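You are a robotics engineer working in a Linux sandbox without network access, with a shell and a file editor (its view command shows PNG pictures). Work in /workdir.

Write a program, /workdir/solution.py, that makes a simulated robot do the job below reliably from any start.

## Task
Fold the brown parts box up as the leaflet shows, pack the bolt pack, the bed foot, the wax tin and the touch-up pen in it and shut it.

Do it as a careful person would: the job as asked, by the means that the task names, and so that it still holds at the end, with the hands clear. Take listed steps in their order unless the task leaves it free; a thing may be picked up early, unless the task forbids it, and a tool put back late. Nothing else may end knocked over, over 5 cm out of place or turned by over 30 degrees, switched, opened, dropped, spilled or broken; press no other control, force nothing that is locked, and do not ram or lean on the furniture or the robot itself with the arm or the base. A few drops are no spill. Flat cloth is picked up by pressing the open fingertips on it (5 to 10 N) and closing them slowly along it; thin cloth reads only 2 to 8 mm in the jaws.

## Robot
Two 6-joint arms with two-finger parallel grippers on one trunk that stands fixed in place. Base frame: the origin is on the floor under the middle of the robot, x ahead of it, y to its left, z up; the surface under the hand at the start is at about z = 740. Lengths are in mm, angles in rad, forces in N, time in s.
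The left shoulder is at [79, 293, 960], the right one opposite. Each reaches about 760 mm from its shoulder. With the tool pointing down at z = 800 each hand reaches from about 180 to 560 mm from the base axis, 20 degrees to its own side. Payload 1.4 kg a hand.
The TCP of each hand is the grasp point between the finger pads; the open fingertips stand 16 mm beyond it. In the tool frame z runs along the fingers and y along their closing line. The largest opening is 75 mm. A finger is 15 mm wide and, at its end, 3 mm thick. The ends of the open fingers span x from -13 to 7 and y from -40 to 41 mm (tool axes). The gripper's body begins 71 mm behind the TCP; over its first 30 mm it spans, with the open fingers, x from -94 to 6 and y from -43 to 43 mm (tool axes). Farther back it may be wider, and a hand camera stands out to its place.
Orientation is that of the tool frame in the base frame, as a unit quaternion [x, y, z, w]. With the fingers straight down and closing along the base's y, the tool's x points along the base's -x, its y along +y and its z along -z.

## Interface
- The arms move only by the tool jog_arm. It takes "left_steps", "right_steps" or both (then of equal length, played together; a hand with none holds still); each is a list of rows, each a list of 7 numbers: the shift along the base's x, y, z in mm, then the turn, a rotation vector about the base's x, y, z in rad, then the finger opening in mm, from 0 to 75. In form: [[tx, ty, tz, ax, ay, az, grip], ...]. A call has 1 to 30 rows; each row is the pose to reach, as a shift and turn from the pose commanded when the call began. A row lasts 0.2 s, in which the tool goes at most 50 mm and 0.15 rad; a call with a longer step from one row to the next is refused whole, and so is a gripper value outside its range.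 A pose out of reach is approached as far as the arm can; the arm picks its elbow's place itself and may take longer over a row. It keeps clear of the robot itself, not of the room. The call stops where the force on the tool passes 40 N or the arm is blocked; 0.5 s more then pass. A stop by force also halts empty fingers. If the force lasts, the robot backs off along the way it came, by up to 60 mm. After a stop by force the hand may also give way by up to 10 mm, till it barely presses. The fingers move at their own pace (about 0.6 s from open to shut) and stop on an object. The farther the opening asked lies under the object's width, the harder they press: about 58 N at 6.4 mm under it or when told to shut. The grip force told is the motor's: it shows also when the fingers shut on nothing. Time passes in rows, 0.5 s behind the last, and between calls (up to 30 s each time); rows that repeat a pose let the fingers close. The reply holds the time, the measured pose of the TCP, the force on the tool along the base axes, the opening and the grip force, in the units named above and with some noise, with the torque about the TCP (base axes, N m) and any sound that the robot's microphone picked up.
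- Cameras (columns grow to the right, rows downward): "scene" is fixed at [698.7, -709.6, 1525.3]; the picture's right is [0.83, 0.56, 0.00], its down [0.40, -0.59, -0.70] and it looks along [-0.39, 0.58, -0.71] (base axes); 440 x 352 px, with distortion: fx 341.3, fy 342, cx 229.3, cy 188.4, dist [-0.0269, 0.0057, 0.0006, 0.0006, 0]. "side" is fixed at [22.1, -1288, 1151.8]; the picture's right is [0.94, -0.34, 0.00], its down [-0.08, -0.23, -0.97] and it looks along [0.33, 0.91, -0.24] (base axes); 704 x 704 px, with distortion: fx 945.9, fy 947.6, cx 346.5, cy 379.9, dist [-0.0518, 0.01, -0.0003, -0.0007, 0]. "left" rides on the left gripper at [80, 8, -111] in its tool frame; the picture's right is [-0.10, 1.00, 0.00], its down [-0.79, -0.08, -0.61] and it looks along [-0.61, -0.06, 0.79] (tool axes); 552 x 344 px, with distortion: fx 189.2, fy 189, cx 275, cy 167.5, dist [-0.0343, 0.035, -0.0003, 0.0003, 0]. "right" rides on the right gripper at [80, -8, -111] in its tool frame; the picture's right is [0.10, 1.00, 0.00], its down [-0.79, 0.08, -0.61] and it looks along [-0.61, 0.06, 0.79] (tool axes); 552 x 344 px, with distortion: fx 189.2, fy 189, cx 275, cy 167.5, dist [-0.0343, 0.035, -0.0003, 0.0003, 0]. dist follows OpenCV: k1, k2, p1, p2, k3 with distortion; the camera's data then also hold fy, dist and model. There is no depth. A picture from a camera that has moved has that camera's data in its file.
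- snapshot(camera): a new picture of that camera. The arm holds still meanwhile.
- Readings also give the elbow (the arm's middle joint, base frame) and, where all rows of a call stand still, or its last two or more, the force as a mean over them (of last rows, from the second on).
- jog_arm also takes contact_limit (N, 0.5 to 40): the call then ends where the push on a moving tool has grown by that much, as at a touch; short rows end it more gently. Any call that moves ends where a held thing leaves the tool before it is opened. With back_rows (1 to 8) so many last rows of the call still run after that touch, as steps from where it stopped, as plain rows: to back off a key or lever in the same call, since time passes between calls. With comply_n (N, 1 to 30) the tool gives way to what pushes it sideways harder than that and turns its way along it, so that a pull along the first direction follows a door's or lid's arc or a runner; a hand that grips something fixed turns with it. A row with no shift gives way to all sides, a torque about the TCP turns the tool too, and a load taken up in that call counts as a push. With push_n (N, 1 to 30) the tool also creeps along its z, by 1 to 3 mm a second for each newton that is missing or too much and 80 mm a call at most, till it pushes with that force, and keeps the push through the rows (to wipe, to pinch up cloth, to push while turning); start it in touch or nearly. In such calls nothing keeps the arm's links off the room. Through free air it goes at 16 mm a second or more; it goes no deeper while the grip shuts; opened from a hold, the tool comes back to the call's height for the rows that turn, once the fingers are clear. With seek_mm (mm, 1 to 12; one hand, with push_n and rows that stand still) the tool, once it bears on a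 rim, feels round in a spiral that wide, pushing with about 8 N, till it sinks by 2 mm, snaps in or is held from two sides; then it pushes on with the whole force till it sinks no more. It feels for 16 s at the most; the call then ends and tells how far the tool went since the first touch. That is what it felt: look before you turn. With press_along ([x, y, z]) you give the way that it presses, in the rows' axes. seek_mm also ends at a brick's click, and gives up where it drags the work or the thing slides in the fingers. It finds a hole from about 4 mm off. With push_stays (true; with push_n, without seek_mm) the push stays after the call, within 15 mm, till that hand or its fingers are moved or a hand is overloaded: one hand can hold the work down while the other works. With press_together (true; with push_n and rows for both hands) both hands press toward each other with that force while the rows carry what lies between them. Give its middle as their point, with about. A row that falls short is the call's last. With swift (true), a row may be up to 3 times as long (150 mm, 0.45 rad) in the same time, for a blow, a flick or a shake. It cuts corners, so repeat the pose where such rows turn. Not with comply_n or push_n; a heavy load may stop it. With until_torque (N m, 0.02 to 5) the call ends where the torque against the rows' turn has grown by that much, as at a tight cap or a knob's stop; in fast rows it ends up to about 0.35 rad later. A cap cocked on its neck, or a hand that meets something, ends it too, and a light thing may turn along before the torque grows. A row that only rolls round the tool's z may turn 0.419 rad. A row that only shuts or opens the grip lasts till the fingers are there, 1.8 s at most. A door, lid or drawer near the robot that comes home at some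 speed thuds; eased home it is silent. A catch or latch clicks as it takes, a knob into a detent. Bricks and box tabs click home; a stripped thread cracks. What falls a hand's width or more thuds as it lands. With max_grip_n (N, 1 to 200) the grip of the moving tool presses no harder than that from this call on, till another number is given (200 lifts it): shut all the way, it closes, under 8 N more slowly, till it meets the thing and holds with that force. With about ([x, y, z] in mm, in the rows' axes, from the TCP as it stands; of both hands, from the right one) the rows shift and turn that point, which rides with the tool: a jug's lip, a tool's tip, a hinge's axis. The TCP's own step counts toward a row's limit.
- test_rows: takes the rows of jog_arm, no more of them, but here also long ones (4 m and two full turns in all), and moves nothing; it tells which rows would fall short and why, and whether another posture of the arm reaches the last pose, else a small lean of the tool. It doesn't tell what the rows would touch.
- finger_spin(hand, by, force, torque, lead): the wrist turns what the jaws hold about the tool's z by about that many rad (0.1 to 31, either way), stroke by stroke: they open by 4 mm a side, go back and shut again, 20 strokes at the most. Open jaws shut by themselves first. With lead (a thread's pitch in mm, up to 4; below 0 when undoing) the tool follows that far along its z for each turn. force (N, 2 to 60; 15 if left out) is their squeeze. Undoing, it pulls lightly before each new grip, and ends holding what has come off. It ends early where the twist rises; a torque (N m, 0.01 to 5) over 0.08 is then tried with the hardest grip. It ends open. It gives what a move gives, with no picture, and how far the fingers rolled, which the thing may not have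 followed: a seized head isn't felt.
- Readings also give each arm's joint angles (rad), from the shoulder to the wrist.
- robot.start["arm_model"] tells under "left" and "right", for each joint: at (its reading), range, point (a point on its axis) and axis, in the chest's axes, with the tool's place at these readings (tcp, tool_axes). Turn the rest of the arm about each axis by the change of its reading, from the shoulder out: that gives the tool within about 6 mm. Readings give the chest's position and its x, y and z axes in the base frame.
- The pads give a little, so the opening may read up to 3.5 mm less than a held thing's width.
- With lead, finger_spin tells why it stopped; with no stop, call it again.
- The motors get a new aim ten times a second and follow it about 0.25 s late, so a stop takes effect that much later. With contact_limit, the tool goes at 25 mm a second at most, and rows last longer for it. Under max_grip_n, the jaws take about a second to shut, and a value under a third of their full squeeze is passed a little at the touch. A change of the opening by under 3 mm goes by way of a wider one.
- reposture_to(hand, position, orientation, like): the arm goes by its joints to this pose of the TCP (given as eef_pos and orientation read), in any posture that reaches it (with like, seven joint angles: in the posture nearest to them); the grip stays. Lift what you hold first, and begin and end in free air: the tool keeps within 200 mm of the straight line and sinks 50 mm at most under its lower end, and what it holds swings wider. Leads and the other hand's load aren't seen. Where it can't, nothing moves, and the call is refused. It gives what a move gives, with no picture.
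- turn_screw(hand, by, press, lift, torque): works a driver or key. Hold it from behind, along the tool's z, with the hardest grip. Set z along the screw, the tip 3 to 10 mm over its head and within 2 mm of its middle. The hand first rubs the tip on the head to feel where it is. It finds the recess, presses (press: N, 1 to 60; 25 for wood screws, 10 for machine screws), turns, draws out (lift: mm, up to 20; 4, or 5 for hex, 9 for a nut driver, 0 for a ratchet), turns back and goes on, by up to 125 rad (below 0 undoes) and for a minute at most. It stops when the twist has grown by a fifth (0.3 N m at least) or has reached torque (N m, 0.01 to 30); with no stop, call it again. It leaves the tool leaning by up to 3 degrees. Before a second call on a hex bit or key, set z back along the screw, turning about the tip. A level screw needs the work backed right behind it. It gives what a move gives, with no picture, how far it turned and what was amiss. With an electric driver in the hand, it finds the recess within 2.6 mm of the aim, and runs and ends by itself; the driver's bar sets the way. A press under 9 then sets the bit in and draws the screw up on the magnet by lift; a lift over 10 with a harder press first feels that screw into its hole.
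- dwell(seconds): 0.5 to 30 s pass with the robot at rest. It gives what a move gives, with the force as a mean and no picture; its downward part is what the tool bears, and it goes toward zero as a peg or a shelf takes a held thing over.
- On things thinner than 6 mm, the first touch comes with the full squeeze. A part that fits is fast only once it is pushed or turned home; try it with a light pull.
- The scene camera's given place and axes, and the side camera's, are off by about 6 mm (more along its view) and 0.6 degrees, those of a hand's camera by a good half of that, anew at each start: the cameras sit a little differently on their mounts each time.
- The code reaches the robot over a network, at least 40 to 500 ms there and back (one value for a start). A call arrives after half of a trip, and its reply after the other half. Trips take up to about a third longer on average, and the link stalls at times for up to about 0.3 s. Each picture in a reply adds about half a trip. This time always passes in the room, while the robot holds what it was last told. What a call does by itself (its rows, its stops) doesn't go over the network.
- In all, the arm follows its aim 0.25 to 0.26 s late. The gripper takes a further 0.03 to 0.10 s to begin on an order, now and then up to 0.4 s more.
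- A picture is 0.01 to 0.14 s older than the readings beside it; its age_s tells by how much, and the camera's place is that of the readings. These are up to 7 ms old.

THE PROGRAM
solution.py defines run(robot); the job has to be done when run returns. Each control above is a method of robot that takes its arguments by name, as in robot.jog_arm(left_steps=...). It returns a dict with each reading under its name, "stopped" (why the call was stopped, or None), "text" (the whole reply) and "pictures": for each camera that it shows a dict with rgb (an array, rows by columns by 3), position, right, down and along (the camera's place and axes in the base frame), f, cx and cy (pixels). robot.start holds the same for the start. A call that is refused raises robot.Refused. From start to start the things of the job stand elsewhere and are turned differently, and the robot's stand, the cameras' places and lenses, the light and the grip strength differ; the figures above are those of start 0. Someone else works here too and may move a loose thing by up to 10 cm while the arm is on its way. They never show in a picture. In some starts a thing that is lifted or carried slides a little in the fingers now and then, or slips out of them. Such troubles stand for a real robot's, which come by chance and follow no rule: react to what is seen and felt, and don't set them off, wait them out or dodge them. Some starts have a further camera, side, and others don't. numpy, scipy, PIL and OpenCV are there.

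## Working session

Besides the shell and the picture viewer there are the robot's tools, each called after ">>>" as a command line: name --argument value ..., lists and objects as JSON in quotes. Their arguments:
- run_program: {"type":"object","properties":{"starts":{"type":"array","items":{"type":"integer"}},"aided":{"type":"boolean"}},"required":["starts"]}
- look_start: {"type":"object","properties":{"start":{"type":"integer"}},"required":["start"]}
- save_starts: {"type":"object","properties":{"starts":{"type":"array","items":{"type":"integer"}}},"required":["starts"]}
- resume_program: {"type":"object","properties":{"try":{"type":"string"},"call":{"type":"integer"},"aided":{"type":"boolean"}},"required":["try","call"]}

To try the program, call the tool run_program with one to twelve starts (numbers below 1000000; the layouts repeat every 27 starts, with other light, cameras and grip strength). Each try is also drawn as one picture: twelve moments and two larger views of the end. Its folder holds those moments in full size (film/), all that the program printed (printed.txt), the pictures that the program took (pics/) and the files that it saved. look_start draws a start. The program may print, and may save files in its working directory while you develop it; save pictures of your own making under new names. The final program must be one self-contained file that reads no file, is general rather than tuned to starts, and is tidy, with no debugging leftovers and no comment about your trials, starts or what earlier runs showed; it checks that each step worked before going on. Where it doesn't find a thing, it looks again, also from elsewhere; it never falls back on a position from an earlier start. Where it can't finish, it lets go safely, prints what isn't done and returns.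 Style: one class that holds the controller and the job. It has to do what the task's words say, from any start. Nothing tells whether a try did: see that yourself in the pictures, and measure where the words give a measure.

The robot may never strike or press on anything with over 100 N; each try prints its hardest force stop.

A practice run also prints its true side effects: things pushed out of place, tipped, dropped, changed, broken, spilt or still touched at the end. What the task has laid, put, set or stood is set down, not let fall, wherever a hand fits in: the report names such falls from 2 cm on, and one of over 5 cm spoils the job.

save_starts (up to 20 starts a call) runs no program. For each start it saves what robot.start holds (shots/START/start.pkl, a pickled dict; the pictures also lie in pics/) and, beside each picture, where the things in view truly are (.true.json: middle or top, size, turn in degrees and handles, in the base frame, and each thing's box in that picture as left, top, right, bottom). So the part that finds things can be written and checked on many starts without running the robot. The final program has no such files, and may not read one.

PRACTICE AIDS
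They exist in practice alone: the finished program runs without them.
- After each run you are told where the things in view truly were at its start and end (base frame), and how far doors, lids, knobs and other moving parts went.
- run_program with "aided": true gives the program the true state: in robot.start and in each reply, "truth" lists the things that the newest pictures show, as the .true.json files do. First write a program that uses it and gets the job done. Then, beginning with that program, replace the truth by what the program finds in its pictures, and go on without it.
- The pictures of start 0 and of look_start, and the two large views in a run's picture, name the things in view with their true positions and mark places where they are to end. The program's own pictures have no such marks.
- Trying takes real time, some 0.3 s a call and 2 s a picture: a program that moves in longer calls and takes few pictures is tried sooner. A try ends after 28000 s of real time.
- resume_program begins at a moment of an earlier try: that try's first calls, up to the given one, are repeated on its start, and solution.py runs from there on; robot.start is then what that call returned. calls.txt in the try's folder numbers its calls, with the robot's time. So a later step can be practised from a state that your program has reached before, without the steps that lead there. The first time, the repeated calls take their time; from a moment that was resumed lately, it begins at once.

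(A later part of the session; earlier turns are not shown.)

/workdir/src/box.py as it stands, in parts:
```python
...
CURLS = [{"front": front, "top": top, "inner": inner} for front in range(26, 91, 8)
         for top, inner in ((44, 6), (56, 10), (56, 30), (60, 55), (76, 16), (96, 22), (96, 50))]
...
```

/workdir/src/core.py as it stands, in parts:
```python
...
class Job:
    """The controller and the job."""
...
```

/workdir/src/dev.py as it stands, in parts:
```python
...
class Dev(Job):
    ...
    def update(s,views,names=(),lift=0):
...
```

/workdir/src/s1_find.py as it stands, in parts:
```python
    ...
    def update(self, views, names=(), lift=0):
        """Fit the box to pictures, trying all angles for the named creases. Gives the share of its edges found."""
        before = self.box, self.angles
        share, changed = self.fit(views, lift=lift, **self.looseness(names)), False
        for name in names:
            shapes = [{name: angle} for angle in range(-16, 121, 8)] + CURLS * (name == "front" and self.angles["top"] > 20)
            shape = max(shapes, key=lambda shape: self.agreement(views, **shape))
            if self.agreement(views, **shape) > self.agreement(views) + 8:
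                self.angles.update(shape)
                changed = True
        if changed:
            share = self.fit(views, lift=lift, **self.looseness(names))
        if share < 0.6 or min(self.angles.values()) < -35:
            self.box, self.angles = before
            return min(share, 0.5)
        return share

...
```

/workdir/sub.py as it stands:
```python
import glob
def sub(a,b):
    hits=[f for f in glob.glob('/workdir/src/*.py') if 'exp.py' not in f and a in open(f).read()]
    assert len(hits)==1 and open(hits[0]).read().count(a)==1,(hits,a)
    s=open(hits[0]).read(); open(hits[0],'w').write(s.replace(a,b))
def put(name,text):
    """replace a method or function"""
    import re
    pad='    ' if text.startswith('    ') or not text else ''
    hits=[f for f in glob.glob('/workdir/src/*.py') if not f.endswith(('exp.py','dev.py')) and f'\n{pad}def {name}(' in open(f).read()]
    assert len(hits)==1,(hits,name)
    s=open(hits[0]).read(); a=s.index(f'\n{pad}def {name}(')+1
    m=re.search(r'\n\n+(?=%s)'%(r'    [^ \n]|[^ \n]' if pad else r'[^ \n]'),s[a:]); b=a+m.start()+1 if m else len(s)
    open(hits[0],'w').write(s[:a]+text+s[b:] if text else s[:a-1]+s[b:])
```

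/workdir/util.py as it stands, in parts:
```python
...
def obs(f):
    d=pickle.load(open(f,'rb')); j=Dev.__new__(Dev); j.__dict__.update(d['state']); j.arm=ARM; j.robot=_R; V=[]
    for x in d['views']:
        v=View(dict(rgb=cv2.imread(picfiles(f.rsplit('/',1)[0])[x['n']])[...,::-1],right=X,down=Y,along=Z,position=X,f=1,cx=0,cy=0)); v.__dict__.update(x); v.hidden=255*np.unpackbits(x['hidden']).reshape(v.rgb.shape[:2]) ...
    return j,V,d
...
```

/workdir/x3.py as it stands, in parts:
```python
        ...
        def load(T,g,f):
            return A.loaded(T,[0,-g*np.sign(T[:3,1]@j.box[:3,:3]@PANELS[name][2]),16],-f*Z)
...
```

```bash
cd /workdir && cat util.py src/dev.py; cat x.py; cat mk.sh
```

```text
import numpy as np, cv2, json, pickle
def proj(c,P):
    P=np.asarray(P,float); d=P-np.asarray(c['position'])
    z=d@np.asarray(c['along']); x=d@np.asarray(c['right'])/z; y=d@np.asarray(c['down'])/z
    k1,k2,p1,p2,k3=c.get('dist',[0]*5); r2=x*x+y*y; f=1+k1*r2+k2*r2*r2+k3*r2**3
    xd=x*f+2*p1*x*y+p2*(r2+2*x*x); yd=y*f+p1*(r2+2*y*y)+2*p2*x*y
    u=c['f']*xd+c['cx']; v=c.get('fy',c['f'])*yd+c['cy']
    u=np.where(z>1,u,-1e4)
    return np.stack([u,v],-1)
def truth(i):
    T={}
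    for c in ['scene','left','right','side']:
        for t in json.load(open(f'shots/{i}/pics/000_{c}.true.json'))['things']: T[t['name']]=t
    return T
def start(i): return pickle.load(open(f'shots/{i}/start.pkl','rb'))
def boxframe(T):
    b=T['brown parts box']; c=np.array(b['centre'],float)
    ref={'lid flap':(0,351.7),'lid':(0,239.2),'inner wall':(0,-179.5),'wall top':(0,-151.2),'front wall':(0,-122.1),'back wall':(0,122.3),'left side':(-117.3,0),'right side':(117.3,0),'left lid wing':(-107.2,242.6),'right lid wing':(107.2,242.6),'left front ear':(-117,-122.5),'right front ear':(117,-122.5),'left back ear':(-117,121.7),'right back ear':(117,121.7)}
    A=[(0,0)];B=[c[:2]]
    for n,p in ref.items():
        if 'brown parts box '+n in T: A.append(p);B.append(T['brown parts box '+n]['centre'][:2])
    A=np.array(A,float);B=np.array(B,float);a=A-A.mean(0);bb=B-B.mean(0)
    th=np.arctan2((a[:,0]*bb[:,1]-a[:,1]*bb[:,0]).sum(),(a*bb).sum())
    R=np.array([[np.cos(th),-np.sin(th),0],[np.sin(th),np.cos(th),0],[0,0,1]])
    o=np.r_[B.mean(0)-R[:2,:2]@A.mean(0),740]
    return o,R
import sys,glob
exec(open('/workdir/src/base.py').read())
def loadrun(R):
    if isinstance(R,int): R=glob.glob(f'/workdir/runs/{R:03d}_*')[0]
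    d=pickle.load(open(R+'/log.pkl','rb'))
    snaps=[l for l in d['log'] if l['kind']=='snap']
    files=sorted([f for f in glob.glob(R+'/pics/*.png')],key=lambda f:int(f.split('/')[-1].split('_')[0]))[-len(snaps):] if snaps else []
    for l,f in zip(snaps,files):
        assert f.endswith(l['cam']+'.png'),(f,l['cam'])
        l['pic']['rgb']=cv2.imread(f)[...,::-1].copy(); l['file']=f
    d['snaps']=snaps
    return d
def readpose(r,h): return frame(Rot.from_quat(r[h+'_orientation']).as_matrix(), r[h+'_eef_pos'])
def sheet(ims,cols,name='v/a.png',scale=1):
    H=max(i.shape[0] for i in ims);W=max(i.shape[1] for i in ims)
    ims=[cv2.copyMakeBorder(i,0,H-i.shape[0],0,W-i.shape[1],0) for i in ims]
    ims+= [np.zeros_like(ims[0])]*(-len(ims)%cols)
    o=np.vstack([np.hstack(ims[r:r+cols]) for r in range(0,len(ims),cols)])
    if scale!=1: o=cv2.resize(o,None,fx=scale,fy=scale,interpolation=cv2.INTER_AREA if scale<1 else cv2.INTER_CUBIC)
    cv2.imwrite('/workdir/'+name,o[...,::-1])
def top(c,x=(0,900),y=(-650,650),s=4,z=740):
    Xg,Yg=np.meshgrid(np.arange(x[1],x[0],-s),np.arange(y[1],y[0],-s),indexing='ij')
    uv=proj(c,np.stack([Xg,Yg,0*Xg+z],-1)).astype(np.float32)
    return cv2.remap(c['rgb'],uv[...,0],uv[...,1],cv2.INTER_LINEAR)
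exec(''.join(open(f).read() for f in ['/workdir/src/view.py','/workdir/src/box.py','/workdir/src/things.py','/workdir/src/core.py']+sorted(glob.glob('/workdir/src/s?_*.py'))+['/workdir/src/dev.py']))
ARM={h:Arm(start(7)['arm_model'][h],np.array([0,0,960.])) for h in HANDS}
np.set_printoptions(suppress=True,precision=2,linewidth=200,legacy='1.25')
class _R:
    pr=staticmethod(print)
def job(run,mark):
    j=Dev.__new__(Dev); j.__dict__.update(pickle.load(open(rdir(run)+f'/mark_{mark}.pkl','rb'))); j.arm=ARM; j.robot=_R; return j
def rdir(run): return glob.glob(f'/workdir/runs/{run:03d}_*')[0] if isinstance(run,int) else '/workdir/runs/%03d_start%s'%tuple(map(int,run.split('.')))
def calls(run):
    f=open(rdir(run)+'/log.pkl','rb'); o={}
    while f.peek(1): l=pickle.load(f); o[l['n']]=l
    return o
def obs(f):
    d=pickle.load(open(f,'rb')); j=Dev.__new__(Dev); j.__dict__.update(d['state']); j.arm=ARM; j.robot=_R; V=[]
    for x in d['views']:
        v=View(dict(rgb=cv2.imread(picfiles(f.rsplit('/',1)[0])[x['n']])[...,::-1],right=X,down=Y,along=Z,position=X,f=1,cx=0,cy=0)); v.__dict__.update(x); v.hidden=255*np.unpackbits(x['hidden']).reshape(v.rgb.shape[:2]); V.append(v)
    return j,V,d
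def trace(j,run,h,ns):
    C=calls(run)
    for n in ns:
        if C[n]['name']!='jog_arm': continue
        j.reply=C[n]['r']; T=inv(j.box)@j.at(h); b=ARM[h].balls(j.at(h),j.opening(h)); bulk=b[b[:,3]>5]; m=j.maps()
        g=min((panel_gap(bulk,m[k],k).min(),k) for k in PANELS)
        print(n,len(C[n]['kw'][h+'_steps']),'last',fmt(C[n]['kw'][h+'_steps'][-1][:3]),fmt(np.degrees(C[n]['kw'][h+'_steps'][-1][3:6])),'tip',fmt(apply(T,(0,0,16))),'z',fmt(T[:3,2],2),'x',fmt(T[:3,0],2),'F',fmt(j.reply[h+'_wrist_force']),'gap',f'{g[0]:.0f}',g[1])

import functools,glob
@functools.cache
def picfiles(d):
    ns=[]; f=open(d+'/log.pkl','rb')
    try:
        while 1:
            c=pickle.load(f)
            if c['name']=='snapshot': ns.append(c['n'])
    except EOFError: pass
    P=sorted((int(p.split('/')[-1].split('_')[0]),p) for p in glob.glob(d+'/pics/*.png')); P=[p for n,p in P if n]
    assert len(P)==len(ns),(len(P),len(ns))
    return dict(zip(ns,P))
def view_at(run,n):
    """job (state of the last mark before n) and view of snapshot n"""
    d='runs/%03d_start%d'%tuple(map(int,run.split('.'))); C=calls(run); m=max(k for k in (int(f.split('_')[-1][:-4]) for f in glob.glob(d+'/mark_*')) if k<n)
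    j=job(run,m); j.trim={}; j.reply=[C[k]['r'] for k in range(n-40,n) if k in C and C[k]['name']!='snapshot'][-1]; p=picfiles(d)[n]; cam=C[n]['kw']['camera']
    pic=json.load(open(p[:-4]+'.json')); pic['rgb']=cv2.imread(p)[...,::-1]
    class R:
        truth={}; pr=print
        def snapshot(camera): return dict(pictures={cam:pic})
    R.n=n; j.robot=R
    return j,j.look(cam)[0]
def resurvey(run):
    """redo the survey of a run without marks; writes mark_30"""
    d=rdir(run); C=calls(run); F=picfiles(d); s=int(run.split('.')[1])
    def pic(p): x=json.load(open(p[:-4]+'.json')); x['rgb']=cv2.imread(p)[...,::-1]; return x
    class R:
        n=0; Refused=ValueError; start=dict(start(0),pictures={c:pic(F[n]) for n,c in [(n,C[n]['kw']['camera']) for n in (1,2,3,4) if C[n]['name']=='snapshot']})
        def snapshot(camera):
            R.n=min(n for n in C if n>R.n and C[n]['name']=='snapshot'); assert C[R.n]['kw']['camera']==camera
            return dict(pictures={camera:pic(F[R.n])})
    for h in HANDS:
        n=max(n for n in F if C[n]['kw']['camera']==h); r=[C[k]['r'] for k in range(1,n) if C[k]['name']!='snapshot'][-1]; R.start['pictures'][h]=pic(d+f'/pics/000_{h}.png')
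        T=View(R.start['pictures'][h]).pose@inv(View(pic(F[n])).pose)@readpose(r,h); R.start[h+'_eef_pos']=T[:3,3]; R.start[h+'_orientation']=Rot.from_matrix(T[:3,:3]).as_quat()
    class J(Job):
        def look(j,*cams):
            n=min(n for n in C if n>R.n and C[n]['name']=='snapshot'); j.reply=([R.start]+[C[k]['r'] for k in range(1,n) if C[k]['name']!='snapshot'])[-1]; return super().look(*cams)
        def travel(j,*a): pass
        rest=travel
    j=J(R); j.survey(); j.model=R.start['arm_model']
    pickle.dump({k:v for k,v in j.__dict__.items() if k not in('robot','arm')},open(d+'/mark_30.pkl','wb'))

import pickle, glob, time, traceback
np.set_printoptions(suppress=True,precision=1,linewidth=200,legacy='1.25')
NAMES={'front wall':'front','wall top':'top','inner wall':'inner','back wall':'back','lid':'lid','lid flap':'flap'}
for _w,_m in (('left','-'),('right','+')): NAMES.update({_w+' side':'side'+_m,_w+' front ear':'front ear'+_m,_w+' back ear':'back ear'+_m,_w+' lid wing':'wing'+_m})
def ab(n): return n.replace('front ear','fe').replace('back ear','be').replace('side','s').replace('wing','w')
def fmt(v,d=0): return ','.join(f'{round(x,d)+0.:.{d}f}' for x in np.ravel(v))
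class Spy:
    def __init__(s,robot):
        s.r=robot; s.start=robot.start; s.Refused=robot.Refused; s.n=0; s.log=open('log.pkl','wb'); s.truth={}; s.age={}; s.f=open('log.txt','w'); s.note(robot.start); s.moved=0; s.bad=0
    def pr(s,*a): print(*a,file=s.f); s.f.flush()
    def note(s,r):
        for t in r.get('truth') or []: s.truth[t['name']]=t; s.age[t['name']]=s.n
    def __getattr__(s,name):
        def call(**kw):
            r=getattr(s.r,name)(**kw); s.n+=1; s.note(r)
            if name!='snapshot':
                s.moved=s.n
                extra=[l for l in r['text'].split('\n') if not l.startswith(('left_','right_','chest','time_s','left joints','right joints','stops so far'))]
                if extra: s.pr('  !!',s.n,[x.replace('hand out of reach, approached as far as the arm can','OOR')[:130] for x in extra])
            pickle.dump(dict(n=s.n,name=name,kw=kw,r={k:v for k,v in r.items() if k!='pictures'}),s.log); s.log.flush()
            return r
        return call
class Dev(Job):
    def pr(s,*a): s.robot.pr(*a)
    def tparts(s):
        flip=s.box is not None and np.linalg.det(s.box)<0; o={}
        for n,t in s.robot.truth.items():
            if n[16:] in NAMES and s.robot.age[n]>=s.robot.moved:
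                k=NAMES[n[16:]]; o[k.translate(str.maketrans('+-','-+')) if flip else k]=t
        return o
    def tang(s): return {k:t['now'] for k,t in s.tparts().items()}
    def tbox(s):
        b=s.robot.truth['brown parts box']; P=s.tparts(); flip=s.box is not None and np.linalg.det(s.box)<0
        a=[(0,0,1.5)];w=[b['centre']]
        for k,t in P.items():
            if PANELS[k][0]=='base':
                u=np.cross(PANELS[k][2],Z)*(-1 if flip else 1)
                for d in (-60,60): a.append(PANELS[k][1]+d*u); w.append(np.array(t['pivot'])+d*np.array(t['axis']))
        S=np.diag([-1. if flip else 1,1,1])
        if len(a)<3: return frame(rot(Z,b['yaw'])@S,[*b['centre'][:2],740])
        a=np.array(a)@S;w=np.array(w);R=Rot.align_vectors(w-w.mean(0),a-a.mean(0))[0].as_matrix()
        return frame(R@S,w.mean(0)-R@a.mean(0))
    def st(s,tag,h=None,pt=(0,0,16)):
        o=f'{s.robot.n} {tag}'
        if h: o+=f' {h[0]} tip {fmt(apply(inv(s.box)@s.at(h),pt))} g {s.opening(h)}/{s.reply[h+"_grip_force"]:.0f}'
        if s.robot.truth:
            o+=f' | dB {fmt(twist_to(s.box,s.tbox())[[0,1,2,5]])} '+' '.join(f'{ab(k)}={v:.0f}' for k,v in sorted(s.tang().items()) if abs(v-s.shown.get(k,0))>1.4 and not s.shown.update({k:v}))
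        s.pr(o)
    shown={}; adrift=set()
    def look(s,*cams):
        V=[]
        for c in cams: V+=super().look(c); V[-1].n=s.robot.n
        return V
    def snap(s,*cams):
        for v in s.look(*cams): s.draw(v,False)
    def draw(s,v,model=True):
        im=v.rgb.astype(np.uint8).copy()
        if model:
            maps=s.maps(); i,flat,found,n,w=card_edges(v,v.pose,maps,np.full(len(RIM),3.))
            for u,ww in zip(v.project(placed(maps,RIM_PANEL[i],flat)),w): cv2.circle(im,tuple(u.round().astype(int).tolist()),1 if v.camera in HANDS else 0,(0,255,0) if ww>.7 else (0,0,255) if ww>0 else (255,0,0),-1)
        if v.camera not in HANDS and s.box is not None:
            c=v.project(apply(s.box,[0,40,30])); k=np.linalg.norm(v.pose[:3,3]-s.box[:3,3])/v.focal[0]/1.0
            im=cv2.warpAffine(im,np.array([[k,0,276-k*c[0]],[0,k,172-k*c[1]]]),(552,344),flags=cv2.INTER_CUBIC)
        cv2.imwrite(f'ov_{v.n:04d}.jpg',cv2.putText(im,f'{v.n} {v.camera}',(5,20),0,.6,(255,0,0),2)[...,::-1],[1,93])
    def dbg(s,tag,c):
        if VERBOSE is True or any(tag.startswith(v) for v in VERBOSE): s.snap(c); s.st(tag,c if c in HANDS else None)
    def terr(s,name):
        t=s.robot.truth.get(name)
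        if not t or name not in s.items: return ''
        T=s.items[name]; return f"err {fmt(np.array(t['centre'][:2])-T[:2,3])},{(np.degrees(np.arctan2(T[1,0],T[0,0]))-t['yaw']+45)%90-45:.0f} z{t['centre'][2]:.0f}"
    def keep(s,kind,views,**kw):
        pickle.dump(dict(state=s.state(),views=[{**{k:x for k,x in v.__dict__.items() if k not in('log','traits','rgb')},'hidden':np.packbits(v.hidden>0)} for v in views],tang=s.tang(),tbox=s.tbox() if s.robot.truth else None,**kw),open(f'{kind}_{s.robot.n:04d}.pkl','wb'))
    def update(s,views,names=(),lift=0):
        s.keep('obs',views,names=names,lift=lift); b0=s.box; t=time.time()
        r=super().update(views,names,lift); T=s.tang()
        o=f'{s.robot.n} obs {r:.2f} box {fmt(s.box[:2,3])},{np.degrees(np.arctan2(s.box[1,0],s.box[0,0])):.0f} mv {fmt(twist_to(b0,s.box)[range(6) if lift else [0,1,5]])}'
        if s.robot.truth: o+=f' err {fmt(twist_to(s.box,s.tbox())[[0,1,2,5]])}'
        s.pr(o,*[f'{ab(k)}={s.angles[k]:.0f}'+(f'({T[k]:.0f})' if k in T else '') for k in PANELS if k in names or abs(T.get(k,s.angles[k])-s.angles[k])>6])
        for v in views: s.draw(v)
        if CHEAT and s.robot.truth: s.cheat(); return 1
        return r
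    def state(s): return {k:v for k,v in s.__dict__.items() if k not in('robot','arm')}
    def mark(s,tag=''):
        pickle.dump(s.state(),open(f'mark_{s.robot.moved}.pkl','wb')); tag and s.pr(f'== {tag} #{s.attempt} M{s.robot.moved} t={s.reply["time_s"]:.0f} real={time.time()-T0:.0f} cpu={time.process_time():.0f}')
    def cheat(s):
        s.box=s.tbox(); s.angles.update(s.tang())
T0=time.time(); VERBOSE=(); CHEAT=False; STOP=99
cv2.setNumThreads(1)
def main(j):
    for j.stage in range(getattr(j,'stage',0),min(STOP,len(j.stages()))):
        j.mark(); list(j.stages().values())[j.stage]()
    j.stage+=1; j.mark('END')
def run(robot):
    spy=Spy(robot)
    if 'RESUME' in globals():
        j=Dev.__new__(Dev); j.__dict__.update(pickle.load(open('/workdir/runs/%03d_start%d'%tuple(map(int,RESUME[0].split('.')))+f'/mark_{RESUME[1]}.pkl','rb'))); j.robot=spy; j.arm={h:Arm(j.model[h],np.array([0,0,960.])) for h in HANDS}; spy.n=spy.moved=RESUME[1]; spy.note(robot.start); j.__dict__.setdefault('seen',dict(j.angles)); j.adrift=set(HANDS); j.__dict__.setdefault('locked',j.clicks>1); j.locked and j.angles.update(TRAY); j.poses={n:j.work_pose(*l) for n,l in WORK.items()}; j.stage=globals().get('STAGE',j.stage)
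    else: j=Dev(spy); j.model=robot.start['arm_model']
    try: main(j)
    except (Failed,Unfinished) as e: spy.pr('GAVE UP',repr(e))
    except Exception: spy.pr('\n'.join(l[:150] for l in traceback.format_exc().split('\n') if l.strip(' ~^'))[-600:])
VERBOSE=('rock','half','down','pressed','drawn')
#!/bin/bash
cd /workdir; cat src/base.py src/view.py src/box.py src/things.py src/core.py $(ls src/s?_*.py 2>/dev/null) src/dev.py "$@" > solution.py; python3 -m py_compile solution.py
```

```bash
cd /workdir && python3 - <<'E'
from sub import *
sub('''            shapes = [{name: angle} for angle in range(-16, 121, 8)] + CURLS * (name == "front" and self.angles["top"] > 20)
''','''            shapes = [{name: angle} for angle in range(-16, 121, 8)]
            if name == "front" and self.angles["top"] > 20:
                shapes += CURLS
''')
E
cat > t40.py <<'E'
from util import *
import time
for r in ('083_start135','083_start161','078_start123'):
    fs=sorted(glob.glob(f'runs/{r}/obs_*.pkl'))
    for f in fs:
        d=pickle.load(open(f,'rb'))
        if 'front' in d['names'] and d['state']['angles']['top']>20:
            j,V,d=obs(f); t=time.time()
            j.__dict__.setdefault('locked',False)
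            s=Job.update(j,V,d['names'],d['lift'])
            print(f,round(s,2),{k:(round(j.angles[k]),round(d['tang'].get(k,-99))) for k in d['names']},round(time.time()-t,1))
E
python3 t40.py; cat src/s5_main.py
```

```text
runs/078_start123/obs_0483.pkl 0.95 {'front': (31, 31), 'top': (46, 43), 'inner': (3, 6)} 3.1
runs/078_start123/obs_0517.pkl 0.85 {'front': (89, 90), 'top': (120, 96), 'inner': (70, 23)} 3.5
runs/078_start123/obs_0563.pkl 0.87 {'front': (53, 50), 'top': (53, 56), 'inner': (10, 11)} 3.5
runs/078_start123/obs_0612.pkl 0.86 {'front': (91, 90), 'top': (122, 79), 'inner': (66, 100)} 3.5

    # The job

    def draw_back(self, h):
        """Ease off, open the fingers a little and draw a hand back from whatever it touches."""
        for _ in range(2):
            T, opening = self.at(h), self.opening(h)
            balls = self.arm[h].balls(T, opening)
            if lowest(balls) > 32 and (self.box is None or box_gap(balls, self.maps()) > 14):
                return
            with suppress(Failed):
                self.move({h: T}, {h: min(opening + 20, 75) * (opening > 1)}, hold=1)
                self.move({h: [withdrawn(T, 35), shifted(withdrawn(T, 55), 15 * Z)]}, speed=12)

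    def let_go(self):
        for h in sorted(HANDS, key=lambda h: self.opening(h) < 1):
            self.draw_back(h)

    def achieve(self, what, done, step, *args, watch=None, tries=5):
        """Repeat a step until it has had its effect, looking at the watched creases after each go."""
        for attempt in range(tries):
            if done():
                return
            self.attempt = attempt
            self.mark(what)
            try:
                step(self, *args)
            except Failed as trouble:
                self.pr(f"{what}: {trouble}")
                self.let_go()
                self.observe(*watch or ())
                if isinstance(trouble, Cramped) and watch:
                    self.make_room(step, *args)
            else:
                if watch is not None:
                    self.observe(*watch)
        if not done():
            raise Unfinished(what)

    def make_room(self, step, *args):
        """Take the hands back, and slide the box to the nearest pose at which a rehearsal of a step goes through."""
        def works(box):
            with suppress(Failed):
                if box is self.box or box[0, 3] > self.edge + 50 and self.box_clearance(box) > 0:
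                    step(Rehearsal(self, box), *args)
                    return True
            return False
        self.rest_both()
        if works(self.box):
            return
        shifts = np.array(list(product((0, -25, 25, -50, 38), (0, -40, 40), [0], [0], [0], (0, -10, 10))))
        tight = []
        for shift in sorted(shifts, key=lambda shift: np.linalg.norm(shift * (1, 0.7, 0, 0, 0, 3))):
            if works(twisted(self.box, shift)):
                if works(twisted(self.box, 0.7 * shift)):
                    return self.move_box(twisted(self.box, shift), 9)
                tight.append(twisted(self.box, shift))
        if tight:
            self.move_box(tight[0], 6)

    def work_pose(self, x, y, turn, behind, inset, far_side=90):
        """The pose nearest to a liked one at which the blank is clear of the leaflet and the wall."""
        T = frame(rot(Z, turn), (max(x, self.edge + inset), y, TABLE))
        if self.front_hand == "left":
            T = np.diag([1, -1, 1, 1]) @ T
        else:
            T[1, 3] = min(y, self.wall - behind)
        rim = placed(fold(np.eye(4), {"side+": far_side}), RIM_PANEL, RIM)
        while self.leaflet_gap(np.c_[apply(T, rim), np.full(len(RIM), 8)]) < 0:
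            T[0, 3] -= 5
        return T

    def move_box(self, goal, within=16):
        """Slide the box to a pose, or as near to it as it will go."""
        def there():
            miss = twist_to(self.box, goal)
            return np.linalg.norm(miss[:2]) < within and abs(miss[5]) < 4.5
        with suppress(Unfinished):
            self.achieve("sliding the box", there, Job.slide, goal, watch=(), tries=6)

    def bend_to(self, what, names, enough, step, *args, tries=5):
        """Repeat a step until some creases together stay bent by enough."""
        self.achieve(what, lambda: sum(self.angles[name] for name in names) > enough, step, *args, tries=tries,
                     watch=LINKED.get(names[0], names))

    def turn_ears(self, goals, enough, h, spot):
        self.pin(other_hand(h), spot, press=14)
        for name, goal in goals.items():
            self.glance()
            if self.angles[name] < enough:
                self.turn_ear(name, h, goal)
        self.unpin(other_hand(h))

    def prepare(self):
        self.poses = {name: self.work_pose(*liked) for name, liked in WORK.items()}
        self.pr('edge',self.edge,'wall',self.wall,'leaflet',fmt(self.leaflet[:2,3]),[fmt(T[:2,3]) for T in self.poses.values()],[(n,self.terr(n)) for n in self.items])
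        self.clear_table()

    def fold_sides(self):
        for name in ("side+", "side-"):
            ear = HANDLES[name]
            for _ in range(5):
                if self.angles[name] < 25 and self.angles[ear] < 24:
                    self.move_box(self.poses[name], 16 if self.poses[name][0, 3] > 400 else 9)
                    self.bend_to(f"lifting the {ear}", [ear], 24, Job.pry, ear, tries=9)
                with suppress(Unfinished):
                    self.bend_to(f"folding the {name}", [name], 77, Job.bend, name, tries=2)
            self.bend_to(f"folding the {name}", [name], 77, Job.bend, name, tries=1)

    def fold_ears(self):
        self.move_box(self.poses["front"])
        for end, h, spot, goals, enough in (("front", self.front_hand, (-10, 260), (138, 138), 68),
                                            ("back", self.lid_hand, (0, -122), (160, 150), 77)):
            ears = {f"{end} ear{mark}": goal for mark, goal in zip("+-", goals)}
            self.achieve(f"turning the {end} ears in", lambda: all(self.angles[name] >= enough for name in ears),
                         Job.turn_ears, ears, enough, h, spot, watch=list(ears), tries=6)

    def fold_front(self):
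        h = self.front_hand
        self.move_box(self.poses["front"])
        self.bend_to("raising the front wall", ["front"], 18, Job.lift_front, h)
        self.bend_to("creasing the front wall's top", ["top", "inner"], 45, Job.crease_top, h)
        self.achieve("rolling the inner wall over",
                     lambda: self.clicks >= 2 or self.angles["top"] + self.angles["inner"] > 160,
                     Job.roll_over, h, watch=LINKED["top"], tries=7)
        self.locked = True
        self.angles.update(TRAY)
        self.achieve("locking the inner wall", lambda: self.clicks >= 2, Job.press_home, watch=(), tries=3)

    def fold_lid(self):
        self.move_box(self.poses["lid"])
        for name, enough, liked in (("wing+", 80, 85), ("wing-", 80, 85), ("flap", 78, 82)):
            self.bend_to(f"folding the {name}", [name], 60, Job.bend, name)
            with suppress(Unfinished):
                self.bend_to(f"sharpening the {name}", [name], liked, Job.sharpen, name, tries=2)
            self.bend_to(f"sharpening the {name}", [name], enough, Job.sharpen, name, tries=3)

    def fold_back(self):
        self.move_box(self.poses["back"])
        self.bend_to("raising the back wall", ["back"], 30, Job.raise_back)

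    def pack_all(self):
        for name in SHAPES:
            self.achieve(f"packing the {name}", lambda: name in self.packed, Job.pack, name, tries=8)

    def shut_lid(self):
        self.observe()
        self.bend_to("shutting the lid", ["back", "lid"], 174, Job.shut)

    def stages(self):
        return {"looking at the table": self.survey, "making room for the blank": self.prepare,
                "folding the sides up": self.fold_sides, "turning the ears in": self.fold_ears,
                "folding the front wall": self.fold_front, "folding the lid's wings and flap": self.fold_lid,
                "raising the back wall": self.fold_back, "packing": self.pack_all, "shutting the lid": self.shut_lid}

    def run(self):
        """Go through the stages in order; if one cannot be finished, let go and tell what is left."""
        left = self.stages()
        try:
            for name, stage in self.stages().items():
                stage()
                del left[name]
        except (Failed, Unfinished) as trouble:
            self.let_go()
            self.rest_both()
            print(f"Gave up ({trouble}). Not done: {', '.join(left)}.")


class Rehearsal(Job):
    """A copy of the job that moves nothing; it tells whether the hands would have room for a step."""

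    def __init__(self, job, box):
        self.__dict__.update({key: copy(value) for key, value in vars(job).items() if key != "robot"}, box=box)

    def read(self, h):
        return self.aim[h]

    def opening(self, h):
        return max(self.grip[h], 5)

    def move(self, paths, grip=None, **_):
        self.aim.update({h: self.corrected(h, T, -1) for h, path in paths.items() for T in np.reshape(path, (-1, 4, 4))})
        self.grip.update({h: np.ravel(opening)[-1] for h, opening in (grip or {}).items()})

    def glance(self, *_, **__):
        return 1

    wait = confirm = glance
    pr = dbg = glance


def run(robot):
    Job(robot).run()
```

```bash
cd /workdir && cat src/s3_lid.py src/s4_pack.py
```

```text
    def press_home(self):
        """Press on the front wall's ridge until the inner wall's tabs click into the base."""
        h = self.front_hand
        for along in (0, 45, -45):
            place = apply(self.box, (along, -92.5, 56))
            R = self.stance(h, self.fingertip(h, Z, (0.1, 0), (0, 1))[:3, :3], lambda R: (
                (withdrawn(tip_at(R, place), by), 0, self.maps(), -14 * Z, ()) for by in (0, 40)), alone=True)
            T = tip_at(R, place)
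            self.approach(h, withdrawn(T, 35), 0)
            self.confirm(h)
            self.enter(h, T, 12)
            for press in (4, 9, 15):
                self.move({h: self.arm[h].loaded(shifted(T, -3 * Z), (0, 0, 16), -press * Z)}, speed=5)
            self.dbg('ridge',h)
            self.move({h: [T, withdrawn(T, 40)]})
            if self.clicks >= 2:
                return

    # The lid

    def hold_front(self, grasp, then=()):
        """Pinch the finished front wall."""
        h = self.front_hand
        self.approach(h, withdrawn(grasp, 55), 44, then)
        self.confirm(h)
        self.enter(h, grasp, 38)
        self.settle(h, grasp)
        if not 4 < self.fingers(h, 0) < 14:
            raise Failed("the fingers missed the front wall")

    def front_grasp(self, along, leans, tilts=(0,)):
        foot, axis, _ = self.crease("front")
        for lean in leans:
            grasp = self.box @ tool((lean, 0, -1), -X, (along, -93, 26))
            if all(self.workable(self.front_hand, about(foot, axis, -tilt) @ withdrawn(grasp, by), 8,
                                 self.maps(about(foot, axis, -tilt) @ self.box), -Z, ("side-", "top", "front", "inner",
                                                                                     "front ear+", "front ear-"))
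                   for tilt, by in [(0, 55)] + [(tilt, 0) for tilt in tilts]):
                return grasp
        raise Cramped("the front wall is out of reach")

    def on_lid(self, R, spot, box, back, lid, push=0, off=0):
        """The stand of a fingertip that pushes on the lid from outside."""
        maps = self.maps(box, back=back, lid=lid)
        normal = maps["lid"][:3, 2]
        T = shifted(self.touching("lid", R, spot, maps["lid"]), -off * normal)
        return T, 0, {name: shifted(M, 5 * normal) for name, M in maps.items()}, push * normal, ()

    def raise_back(self):
        """Tip the tray up by its front wall, put a fingertip under the lid and lay the tray down against it."""
        h, o, box = self.lid_hand, self.front_hand, self.box
        foot, axis, _ = self.crease("front")
        grasp = self.front_grasp(-20, (0.35, 0.2, 0.5, 0, 0.7), (0, 25, 50))

        def tipped(T, tilt):
            return about(foot, axis, -tilt) @ T

        def stand(R, tilt, *state):
            return self.on_lid(R, (0, 170 + tilt / 5), tipped(box, tilt), *state)
        way = [(50, 0, 0, 0, 22), (50, 10, 3, 2), *((tilt, 62 - tilt, 4, 4.5) for tilt in (38, 25, 12, 0)),
               (0, 75, 5, 5), (0, 90, 8, 5.5), (0, 90, 15, 8)]
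        R = self.stance(h, self.fingertip(h, Z, (0.3, -1.6), (0, -1))[:3, :3],
                        lambda R: (stand(R, *step) for step in way[::2]), [grasp], alone=True)
        first = withdrawn(stand(R, *way[0])[0], 25)
        self.rest(o, [first], only_if_needed=True)
        self.stand_by(h, [self.maps(tipped(box, tilt)) for tilt in (0, 15, 30, 40, 50)])
        self.hold_front(grasp)
        self.move({o: [tipped(grasp, tilt) for tilt in range(10, 51, 10)]})
        self.dbg('tipped','scene')
        try:
            self.travel(h, first, 0, self.maps(tipped(box, 47)))
        except Failed:
            self.move({o: [tipped(grasp, tilt) for tilt in range(40, -1, -10)]})
            raise
        for step in way:
            T, _, _, force, _ = stand(R, *step)
            self.move({h: self.arm[h].loaded(T, (0, 0, 16), force),
                       o: self.arm[o].loaded(tipped(grasp, step[0]), (0, 0, 0), -force - 2 * Z, 100 * step[3] * axis)})
        self.wait(HOLD)
        self.dbg('raised',o)
        self.move({h: [stand(R, 0, back, 10)[0] for back in (80, 65, 50, 40)]})
        self.move({h: withdrawn(self.at(h), 40)})
        self.fingers(o, 40)
        self.move({o: withdrawn(grasp, 55)})
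        self.angles.update(back=42, lid=15)

    def stand_by(self, h, states):
        """Take a hand to the nearest place that is clear of the box in all of these states."""
        o = other_hand(h)
        other, side = self.arm[o].balls(self.at(o), 75), 1 if h == "left" else -1
        places = [self.fingertip(h, (x, side * y, z), lean, (-1, 0)) for y, x, z, lean in
                  product((330, 390, 450), (300, 240, 200), (900, 950), ((0.3, -0.4), (0, 0)))]
        rooms = [min(20, *(self.room(h, T, 0, maps, other) for maps in states)) for T in places]
        self.travel(h, places[np.argmax(rooms)], 0)

    def shut(self):
        """Push the lid over while the other hand holds the tray, tuck its flap in and press it down."""
        h, o, box, axis = self.lid_hand, self.front_hand, self.box, self.crease("back")[1]

        def stand(R, back, lid, *push):
            return self.on_lid(rot(axis, (back + lid - 60) / 2.6) @ R, (-20, 250), box, back, lid, *push)

        def push(back, lid, force, off=0, rub=0):
            T, _, _, along, _ = stand(R, back, lid, force, off)
            T = shifted(T, rub * self.maps(box, back=back, lid=lid)["lid"][:3, 1])
            self.move({h: self.arm[h].loaded(T, (0, 0, 16), along if back + lid < 120 else -force * Z)}, speed=12)

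        def push_through(*steps):
            for back, lid, force in steps:
                if back + lid > self.angles["back"] + self.angles["lid"]:
                    push(back, lid, force)
                    self.angles.update(back=back, lid=lid - 3)
        first = self.angles["back"], self.angles["lid"], 0, 12
        R = self.stance(h, self.fingertip(h, Z, (0.3, -1.9), (-1, -0.5))[:3, :3], lambda R: (
            stand(R, *step) for step in (first, (75, 22, 3), (88, 38, 4), (90, 90, 10))), alone=True)
        self.fingers(h, 0)
        self.approach(h, withdrawn(stand(R, *first)[0], 25), 0)
        if sum(first[:2]) < 118:
            grasp = self.front_grasp(-45, (0.6, 0.45, 0.75, 0.3))
            self.hold_front(grasp)
            self.move({o: self.arm[o].loaded(grasp, (0, 0, 0), 2 * box[:3, 1] - 3 * Z)})
            push(*first)
            push_through((60, 20, 2), (75, 22, 3), (86, 28, 3), (88, 38, 4))
            self.dbg('half',o)
            self.fingers(o, 24)
            away = [withdrawn(about(grasp[:3, 3], axis, turn) @ grasp, by) for turn, by in ((12, 40), (20, 55))]
            self.move({o: [away[0], shifted(away[1], -100 * box[:3, 1])]}, {o: [24, 75]})
        push_through((88, 50, 4), (88, 62, 3), (88, 77, 3))
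        if sum(first[:2]) < 169:
            push(88, 77, 3)
            self.glance("lid")
            tuck = self.box @ tool((0.2, 1.3, -1), (-1, 1, 1), (0, -112, 68))
            self.travel(o, withdrawn(tuck, 30), 0)
            self.move({o: tuck})
            self.settle(o, tuck)
            self.move({o: shifted(tuck, 38 * self.box[:3, 1])}, speed=5)
            push(88, 80, 3, rub=12)  # rubbing towards the front keeps the back wall upright
            self.dbg('down',o)
            self.move({o: withdrawn(tuck, 60)})
            push(90, 79, 3, rub=22)
        push(90, 90, 5, rub=30)
        push(90, 90, 12, rub=32)
        self.wait(30)
        self.dbg('pressed',o)
        self.move({h: [self.at(h), shifted(self.at(h), 20 * Z), shifted(self.at(h), 70 * Z + 30 * box[:3, 1])]}, speed=8)
        self.angles.update(back=90, lid=90)
        self.rest_both()
        self.wait(10)

    # The things to pack

    def grasps(self, name, start, goals):
        """The best hand and grasp (in the item's frame) to take an item to one of some poses, and that pose."""
        maps, options = self.maps(), []

        def margin(h, T, spread):
            opening = min(BREADTH[name] + spread, 75)
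            tips = self.arm[h].balls(T, opening)
            least = min(self.margin(h, pose, opening, maps, -Z / 2) for pose in (skimming(T), self.hover(T)))
            return min(least, 12, 12 + self.clearance(tips[tips[:, 3] <= 5], name) * 3)

        def reaches(h, T):
            return self.arm[h].solve(skimming(T))[1] > 0.07
        for turn, lean, tilt in product(range(0, 360, SYMMETRY[name]), (0, -10, -20, -28, 10), (0, 10, -10)):
            grasp = tool((sind(lean), sind(tilt), -cosd(lean)), X, (10 + abs(tilt) * BREADTH[name] / 150) * Z, (-2, 0, 9))
            options.append((abs(lean) / 5 + abs(tilt) / 2, frame(rot(Z, turn)) @ grasp))
        for turn, skew, lean, short in product(range(0, 360, SYMMETRY[name]), (0, 8, -8), (36, 43, 50, 55), (0, 0.6, 1)):
            grasp = tool((-sind(lean), 0, -cosd(lean)), -Z, (short * SLACK[name] - 7, 0, lean / 3.7))
            options.append((lean / 5 + abs(skew) / 3 + 5 * short, frame(rot(Z, turn + skew)) @ grasp))
        best = (-np.inf,)
        for (cost, grasp), h in product(sorted(options, key=lambda option: option[0]), HANDS):
            taking = margin(h, start @ grasp, 22) if 12 - cost > best[0] and reaches(h, start @ grasp) else -1
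            for goal in goals:
                if taking >= 0 and taking - cost > best[0] and reaches(h, goal @ grasp):
                    least = min(taking, margin(h, goal @ grasp, 8))
                    if least >= 0 and least - cost > best[0]:
                        best = least - cost, h, grasp, goal
        return best[1:]

    def hover(self, T):
        """The pose from which a hand sets out for a grasp."""
        return shifted(withdrawn(T, 75 if self.near_box(T) else 45), np.interp(T[2, 2], (-0.86, -0.6), (0, 70)) * Z)

    def close_look(self, name, h):
        """Look at an item from just above it. Gives how it lies now, as a move from where it was thought to be."""
        before = self.items[name]
        if not self.sight(name, self.look(h)):
            raise Failed(f"the {name} is no longer where it was")
        turned = [self.items[name] @ frame(rot(Z, turn)) for turn in range(0, 360, 1 if name == TIN else SYMMETRY[name])]
        self.items[name] = min(turned, key=lambda T: abs(twist_to(before, T)[5]))
        change = twist_to(before, self.items[name])
        self.pr('close',name,fmt(change[[0,1,5]]),self.terr(name))
        if np.linalg.norm(change) > 35:
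            raise Failed(f"the {name} has moved")

    def carry(self, name, h, grasp, goal):
        """Pick an item up and set it down at a pose."""
        def above(T):
            return self.hover(T @ grasp)

        def set_down(T):
            self.travel(h, above(T))
            self.enter(h, shifted(T @ grasp, 8 * Z), 20)
            self.move({h: shifted(self.corrected(h, self.aim[h]), -9 * Z)}, speed=4)
            self.items[name], held = T, self.opening(h) > BREADTH[name] - 12
            del self.carried[h]
            self.fingers(h, BREADTH[name] + 8)
            self.move({h: withdrawn(self.corrected(h, self.aim[h]), 25)}, speed=8)
            self.move({h: above(T)})
            if not held:
                raise Failed(f"the {name} slipped from the fingers")
        self.approach(h, above(self.items[name]), 75, [above(goal)])
        self.close_look(name, h)
        start = self.items[name]
        self.move({h: above(start)}, {h: min(BREADTH[name] + 22, 75)})
        self.enter(h, start @ grasp, 26 / -grasp[2, 2])
        self.settle(h, start @ grasp, 2)
        self.move({h: []}, {h: 0}, hold=1)
        self.dbg('grasp',h)
        if not -12 < self.opening(h) - BREADTH[name] < 6:
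            raise Failed(f"the fingers missed the {name}")
        self.carried[h] = name, inv(grasp)
        del self.items[name]
        try:
            self.move({h: above(start)}, speed=12)
            set_down(goal)
        except Failed:
            if h in self.carried and self.opening(h) > BREADTH[name] - 12:
                set_down(start)
            raise
        finally:
            self.carried.pop(h, None)

    def draw_near(self, name):
        """Drag in an item that is too far off to be grasped: in a light pinch or, if it is too wide, by its far edge."""
        item, maps = self.items[name], self.maps()
        h = HANDS[int(item[1, 3] < 0)]
        outward = unit((item[:3, 3] - self.arm[h].point[0]) * (1, 1, 0))
        wide = name in (PACK, PEN) and np.ptp(apply(item, SHAPES[name]) @ np.cross(outward, Z)) > 62
        opening, way = 0 if wide else 75, -45 * outward

        def hold(short, pitch, roll):
            T, R = self.items[name], tool(outward * cosd(pitch) - Z * sind(pitch), -Z, Z)[:3, :3] @ rot(Z, roll)
            if not wide:
                return tip_at(R, T[:3, 3] + (6 - short) * outward + 14 * Z)
            size, across = SHAPES[name].max(0), outward @ T[:3, :2]
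            end = np.array([-np.sign(across[0]) * (size[0] - 14), 0])
            edge = np.min((size[:2] - end * np.sign(across)) / (abs(across) + 1e-6))
            return tip_at(R, apply(T, (*end, size[2])) + edge * outward + R @ (-7, 0, 21 - short))

        def has_room(style):
            return all(self.workable(h, shifted(T, by), opening, maps, 0 * Z) for by in (0, way)
                       for T in (shifted(skimming(hold(*style)), (0 if wide else 6) * Z), self.hover(hold(*style))))
        styles = product(range(0, 16, 3), range(45, 21, -2), (0, 30, -30, 45, -45) if wide else (0,))
        style = next(filter(has_room, styles), None)
        if style is None:
            raise Failed(f"the {name} is out of reach")
        self.pr('draw',name,style,0)
        self.approach(h, self.hover(hold(*style)), 75)
        self.close_look(name, h)
        T = hold(*style)
        self.move({h: shifted(T, 20 * Z)}, {h: opening}, speed=6, hold=4)
        self.settle(h, shifted(T, 20 * Z), 3)
        path = [self.arm[h].loaded(shifted(T, by), (0, 0, 16), -2.5 * wide * Z) for by in (0, way)]
        self.move({h: path[0]}, speed=3, hold=4)
        if not wide:
            self.settle(h, T, 2, 2)
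            self.move({h: []}, {h: 0}, hold=3, squeeze=5)
        self.move({h: path[1]}, speed=4, squeeze=5)
        self.dbg('drawn',h)
        self.items[name] = shifted(self.items[name], way)
        self.fingers(h, opening)
        self.move({h: [shifted(self.at(h), 25 * Z), self.hover(shifted(T, way))]}, {h: [opening, 75]}, speed=12)

    def blank_gap(self, name, T):
        """How much farther than it needs to be an item is from where the blank will be slid to and worked on."""
        poses, balls = list(self.poses.values()), item_balls(name, T)
        swept = [(blend(a, b, s), 14) for a, b in zip([self.box, *poses], poses) for s in (0.2, 0.4, 0.6, 0.8)]
        return min(panel_gap(balls, box, panel).min() - need for box, need in swept + [(box, 32) for box in poses]
                   for panel in PANELS)

    def free_places(self, name):
        """The poses on the table in which an item is out of everything's way, the handiest first."""
        spots = table_grid(30).reshape(-1, 3)
        spots = spots[(spots[:, 0] > self.edge + 65) & (spots[:, 1] > self.wall - 1220)]
        reach = np.linalg.norm(abs(spots[:, :2]) - self.arm["left"].point[0, :2], axis=1)
        cost = np.linalg.norm(spots - self.items[name][:3, 3], axis=1) + 2 * np.maximum(reach - 450, 0)
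        for spot in spots[[i for i in np.argsort(cost) if 200 < reach[i] < 580]]:
            ball = np.array([[*spot, 35]])
            if self.clearance(ball, name) > 25 and all(panel_gap(ball, self.box, panel) > 15 for panel in PANELS):
                turned = (frame(rot(Z, turn), spot) for turn in range(0, 360, 45))
                yield from (T for T in turned if self.blank_gap(name, T) > 8 and self.clearance(item_balls(name, T), name) > 25)

    def take_to(self, name, goals):
        """Move an item to one of some poses. If need be, it is first drawn nearer or laid down another way round."""
        for _ in range(6):
            self.find_item(name)
            start = self.items[name]
            self.pr('item',name,fmt(self.items[name][:2,3]),self.terr(name))
            if plan := self.grasps(name, start, goals):
                return self.carry(name, *plan)
            stops = islice((T for T in islice(self.free_places(name), 400) if self.grasps(name, T, goals)), 30)
            if plan := self.grasps(name, start, [start]) and self.grasps(name, start, list(stops)):
                self.carry(name, *plan)
            else:
                self.draw_near(name)
        raise Failed(f"the {name} cannot be grasped")

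    def is_inside(self, name):
        corners = apply(inv(self.box) @ self.items[name], SHAPES[name])
        return (abs(corners[:, :2] - (0, 4)) < (83, 86)).all()

    def pack(self, name):
        """Set an item down at its place in the tray, and see that it lies there."""
        self.observe()
        self.find_item(name)
        if not self.is_inside(name):
            x, y, turn = LAYOUT[name]
            place = proper(self.box @ frame(rot(Z, turn), (x, y, 3)))
            self.take_to(name, [place @ frame(rot(Z, turn)) for turn in range(0, 360, SYMMETRY[name])])
            self.move({}, dict.fromkeys(HANDS, 75))
            self.find_item(name)
        self.pr('packed',name,fmt(apply(inv(self.box),self.items[name][:3,3])),self.terr(name))
        if self.is_inside(name):
            self.packed.append(name)

    def put_aside(self, name):
        self.find_item(name)
        if self.blank_gap(name, self.items[name]) <= 0:
            self.take_to(name, list(islice(self.free_places(name), 64)))
            self.find_item(name)

    def clear_table(self):
        """Put aside the items that lie where the blank will be slid to and worked on."""
        for name in SHAPES:
            self.achieve(f"finding the {name}", lambda: name in self.items, Job.find_item, name)
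        for name in SHAPES:
            self.achieve(f"putting the {name} aside",
                         lambda: name in self.items and self.blank_gap(name, self.items[name]) > 0, Job.put_aside, name)
```

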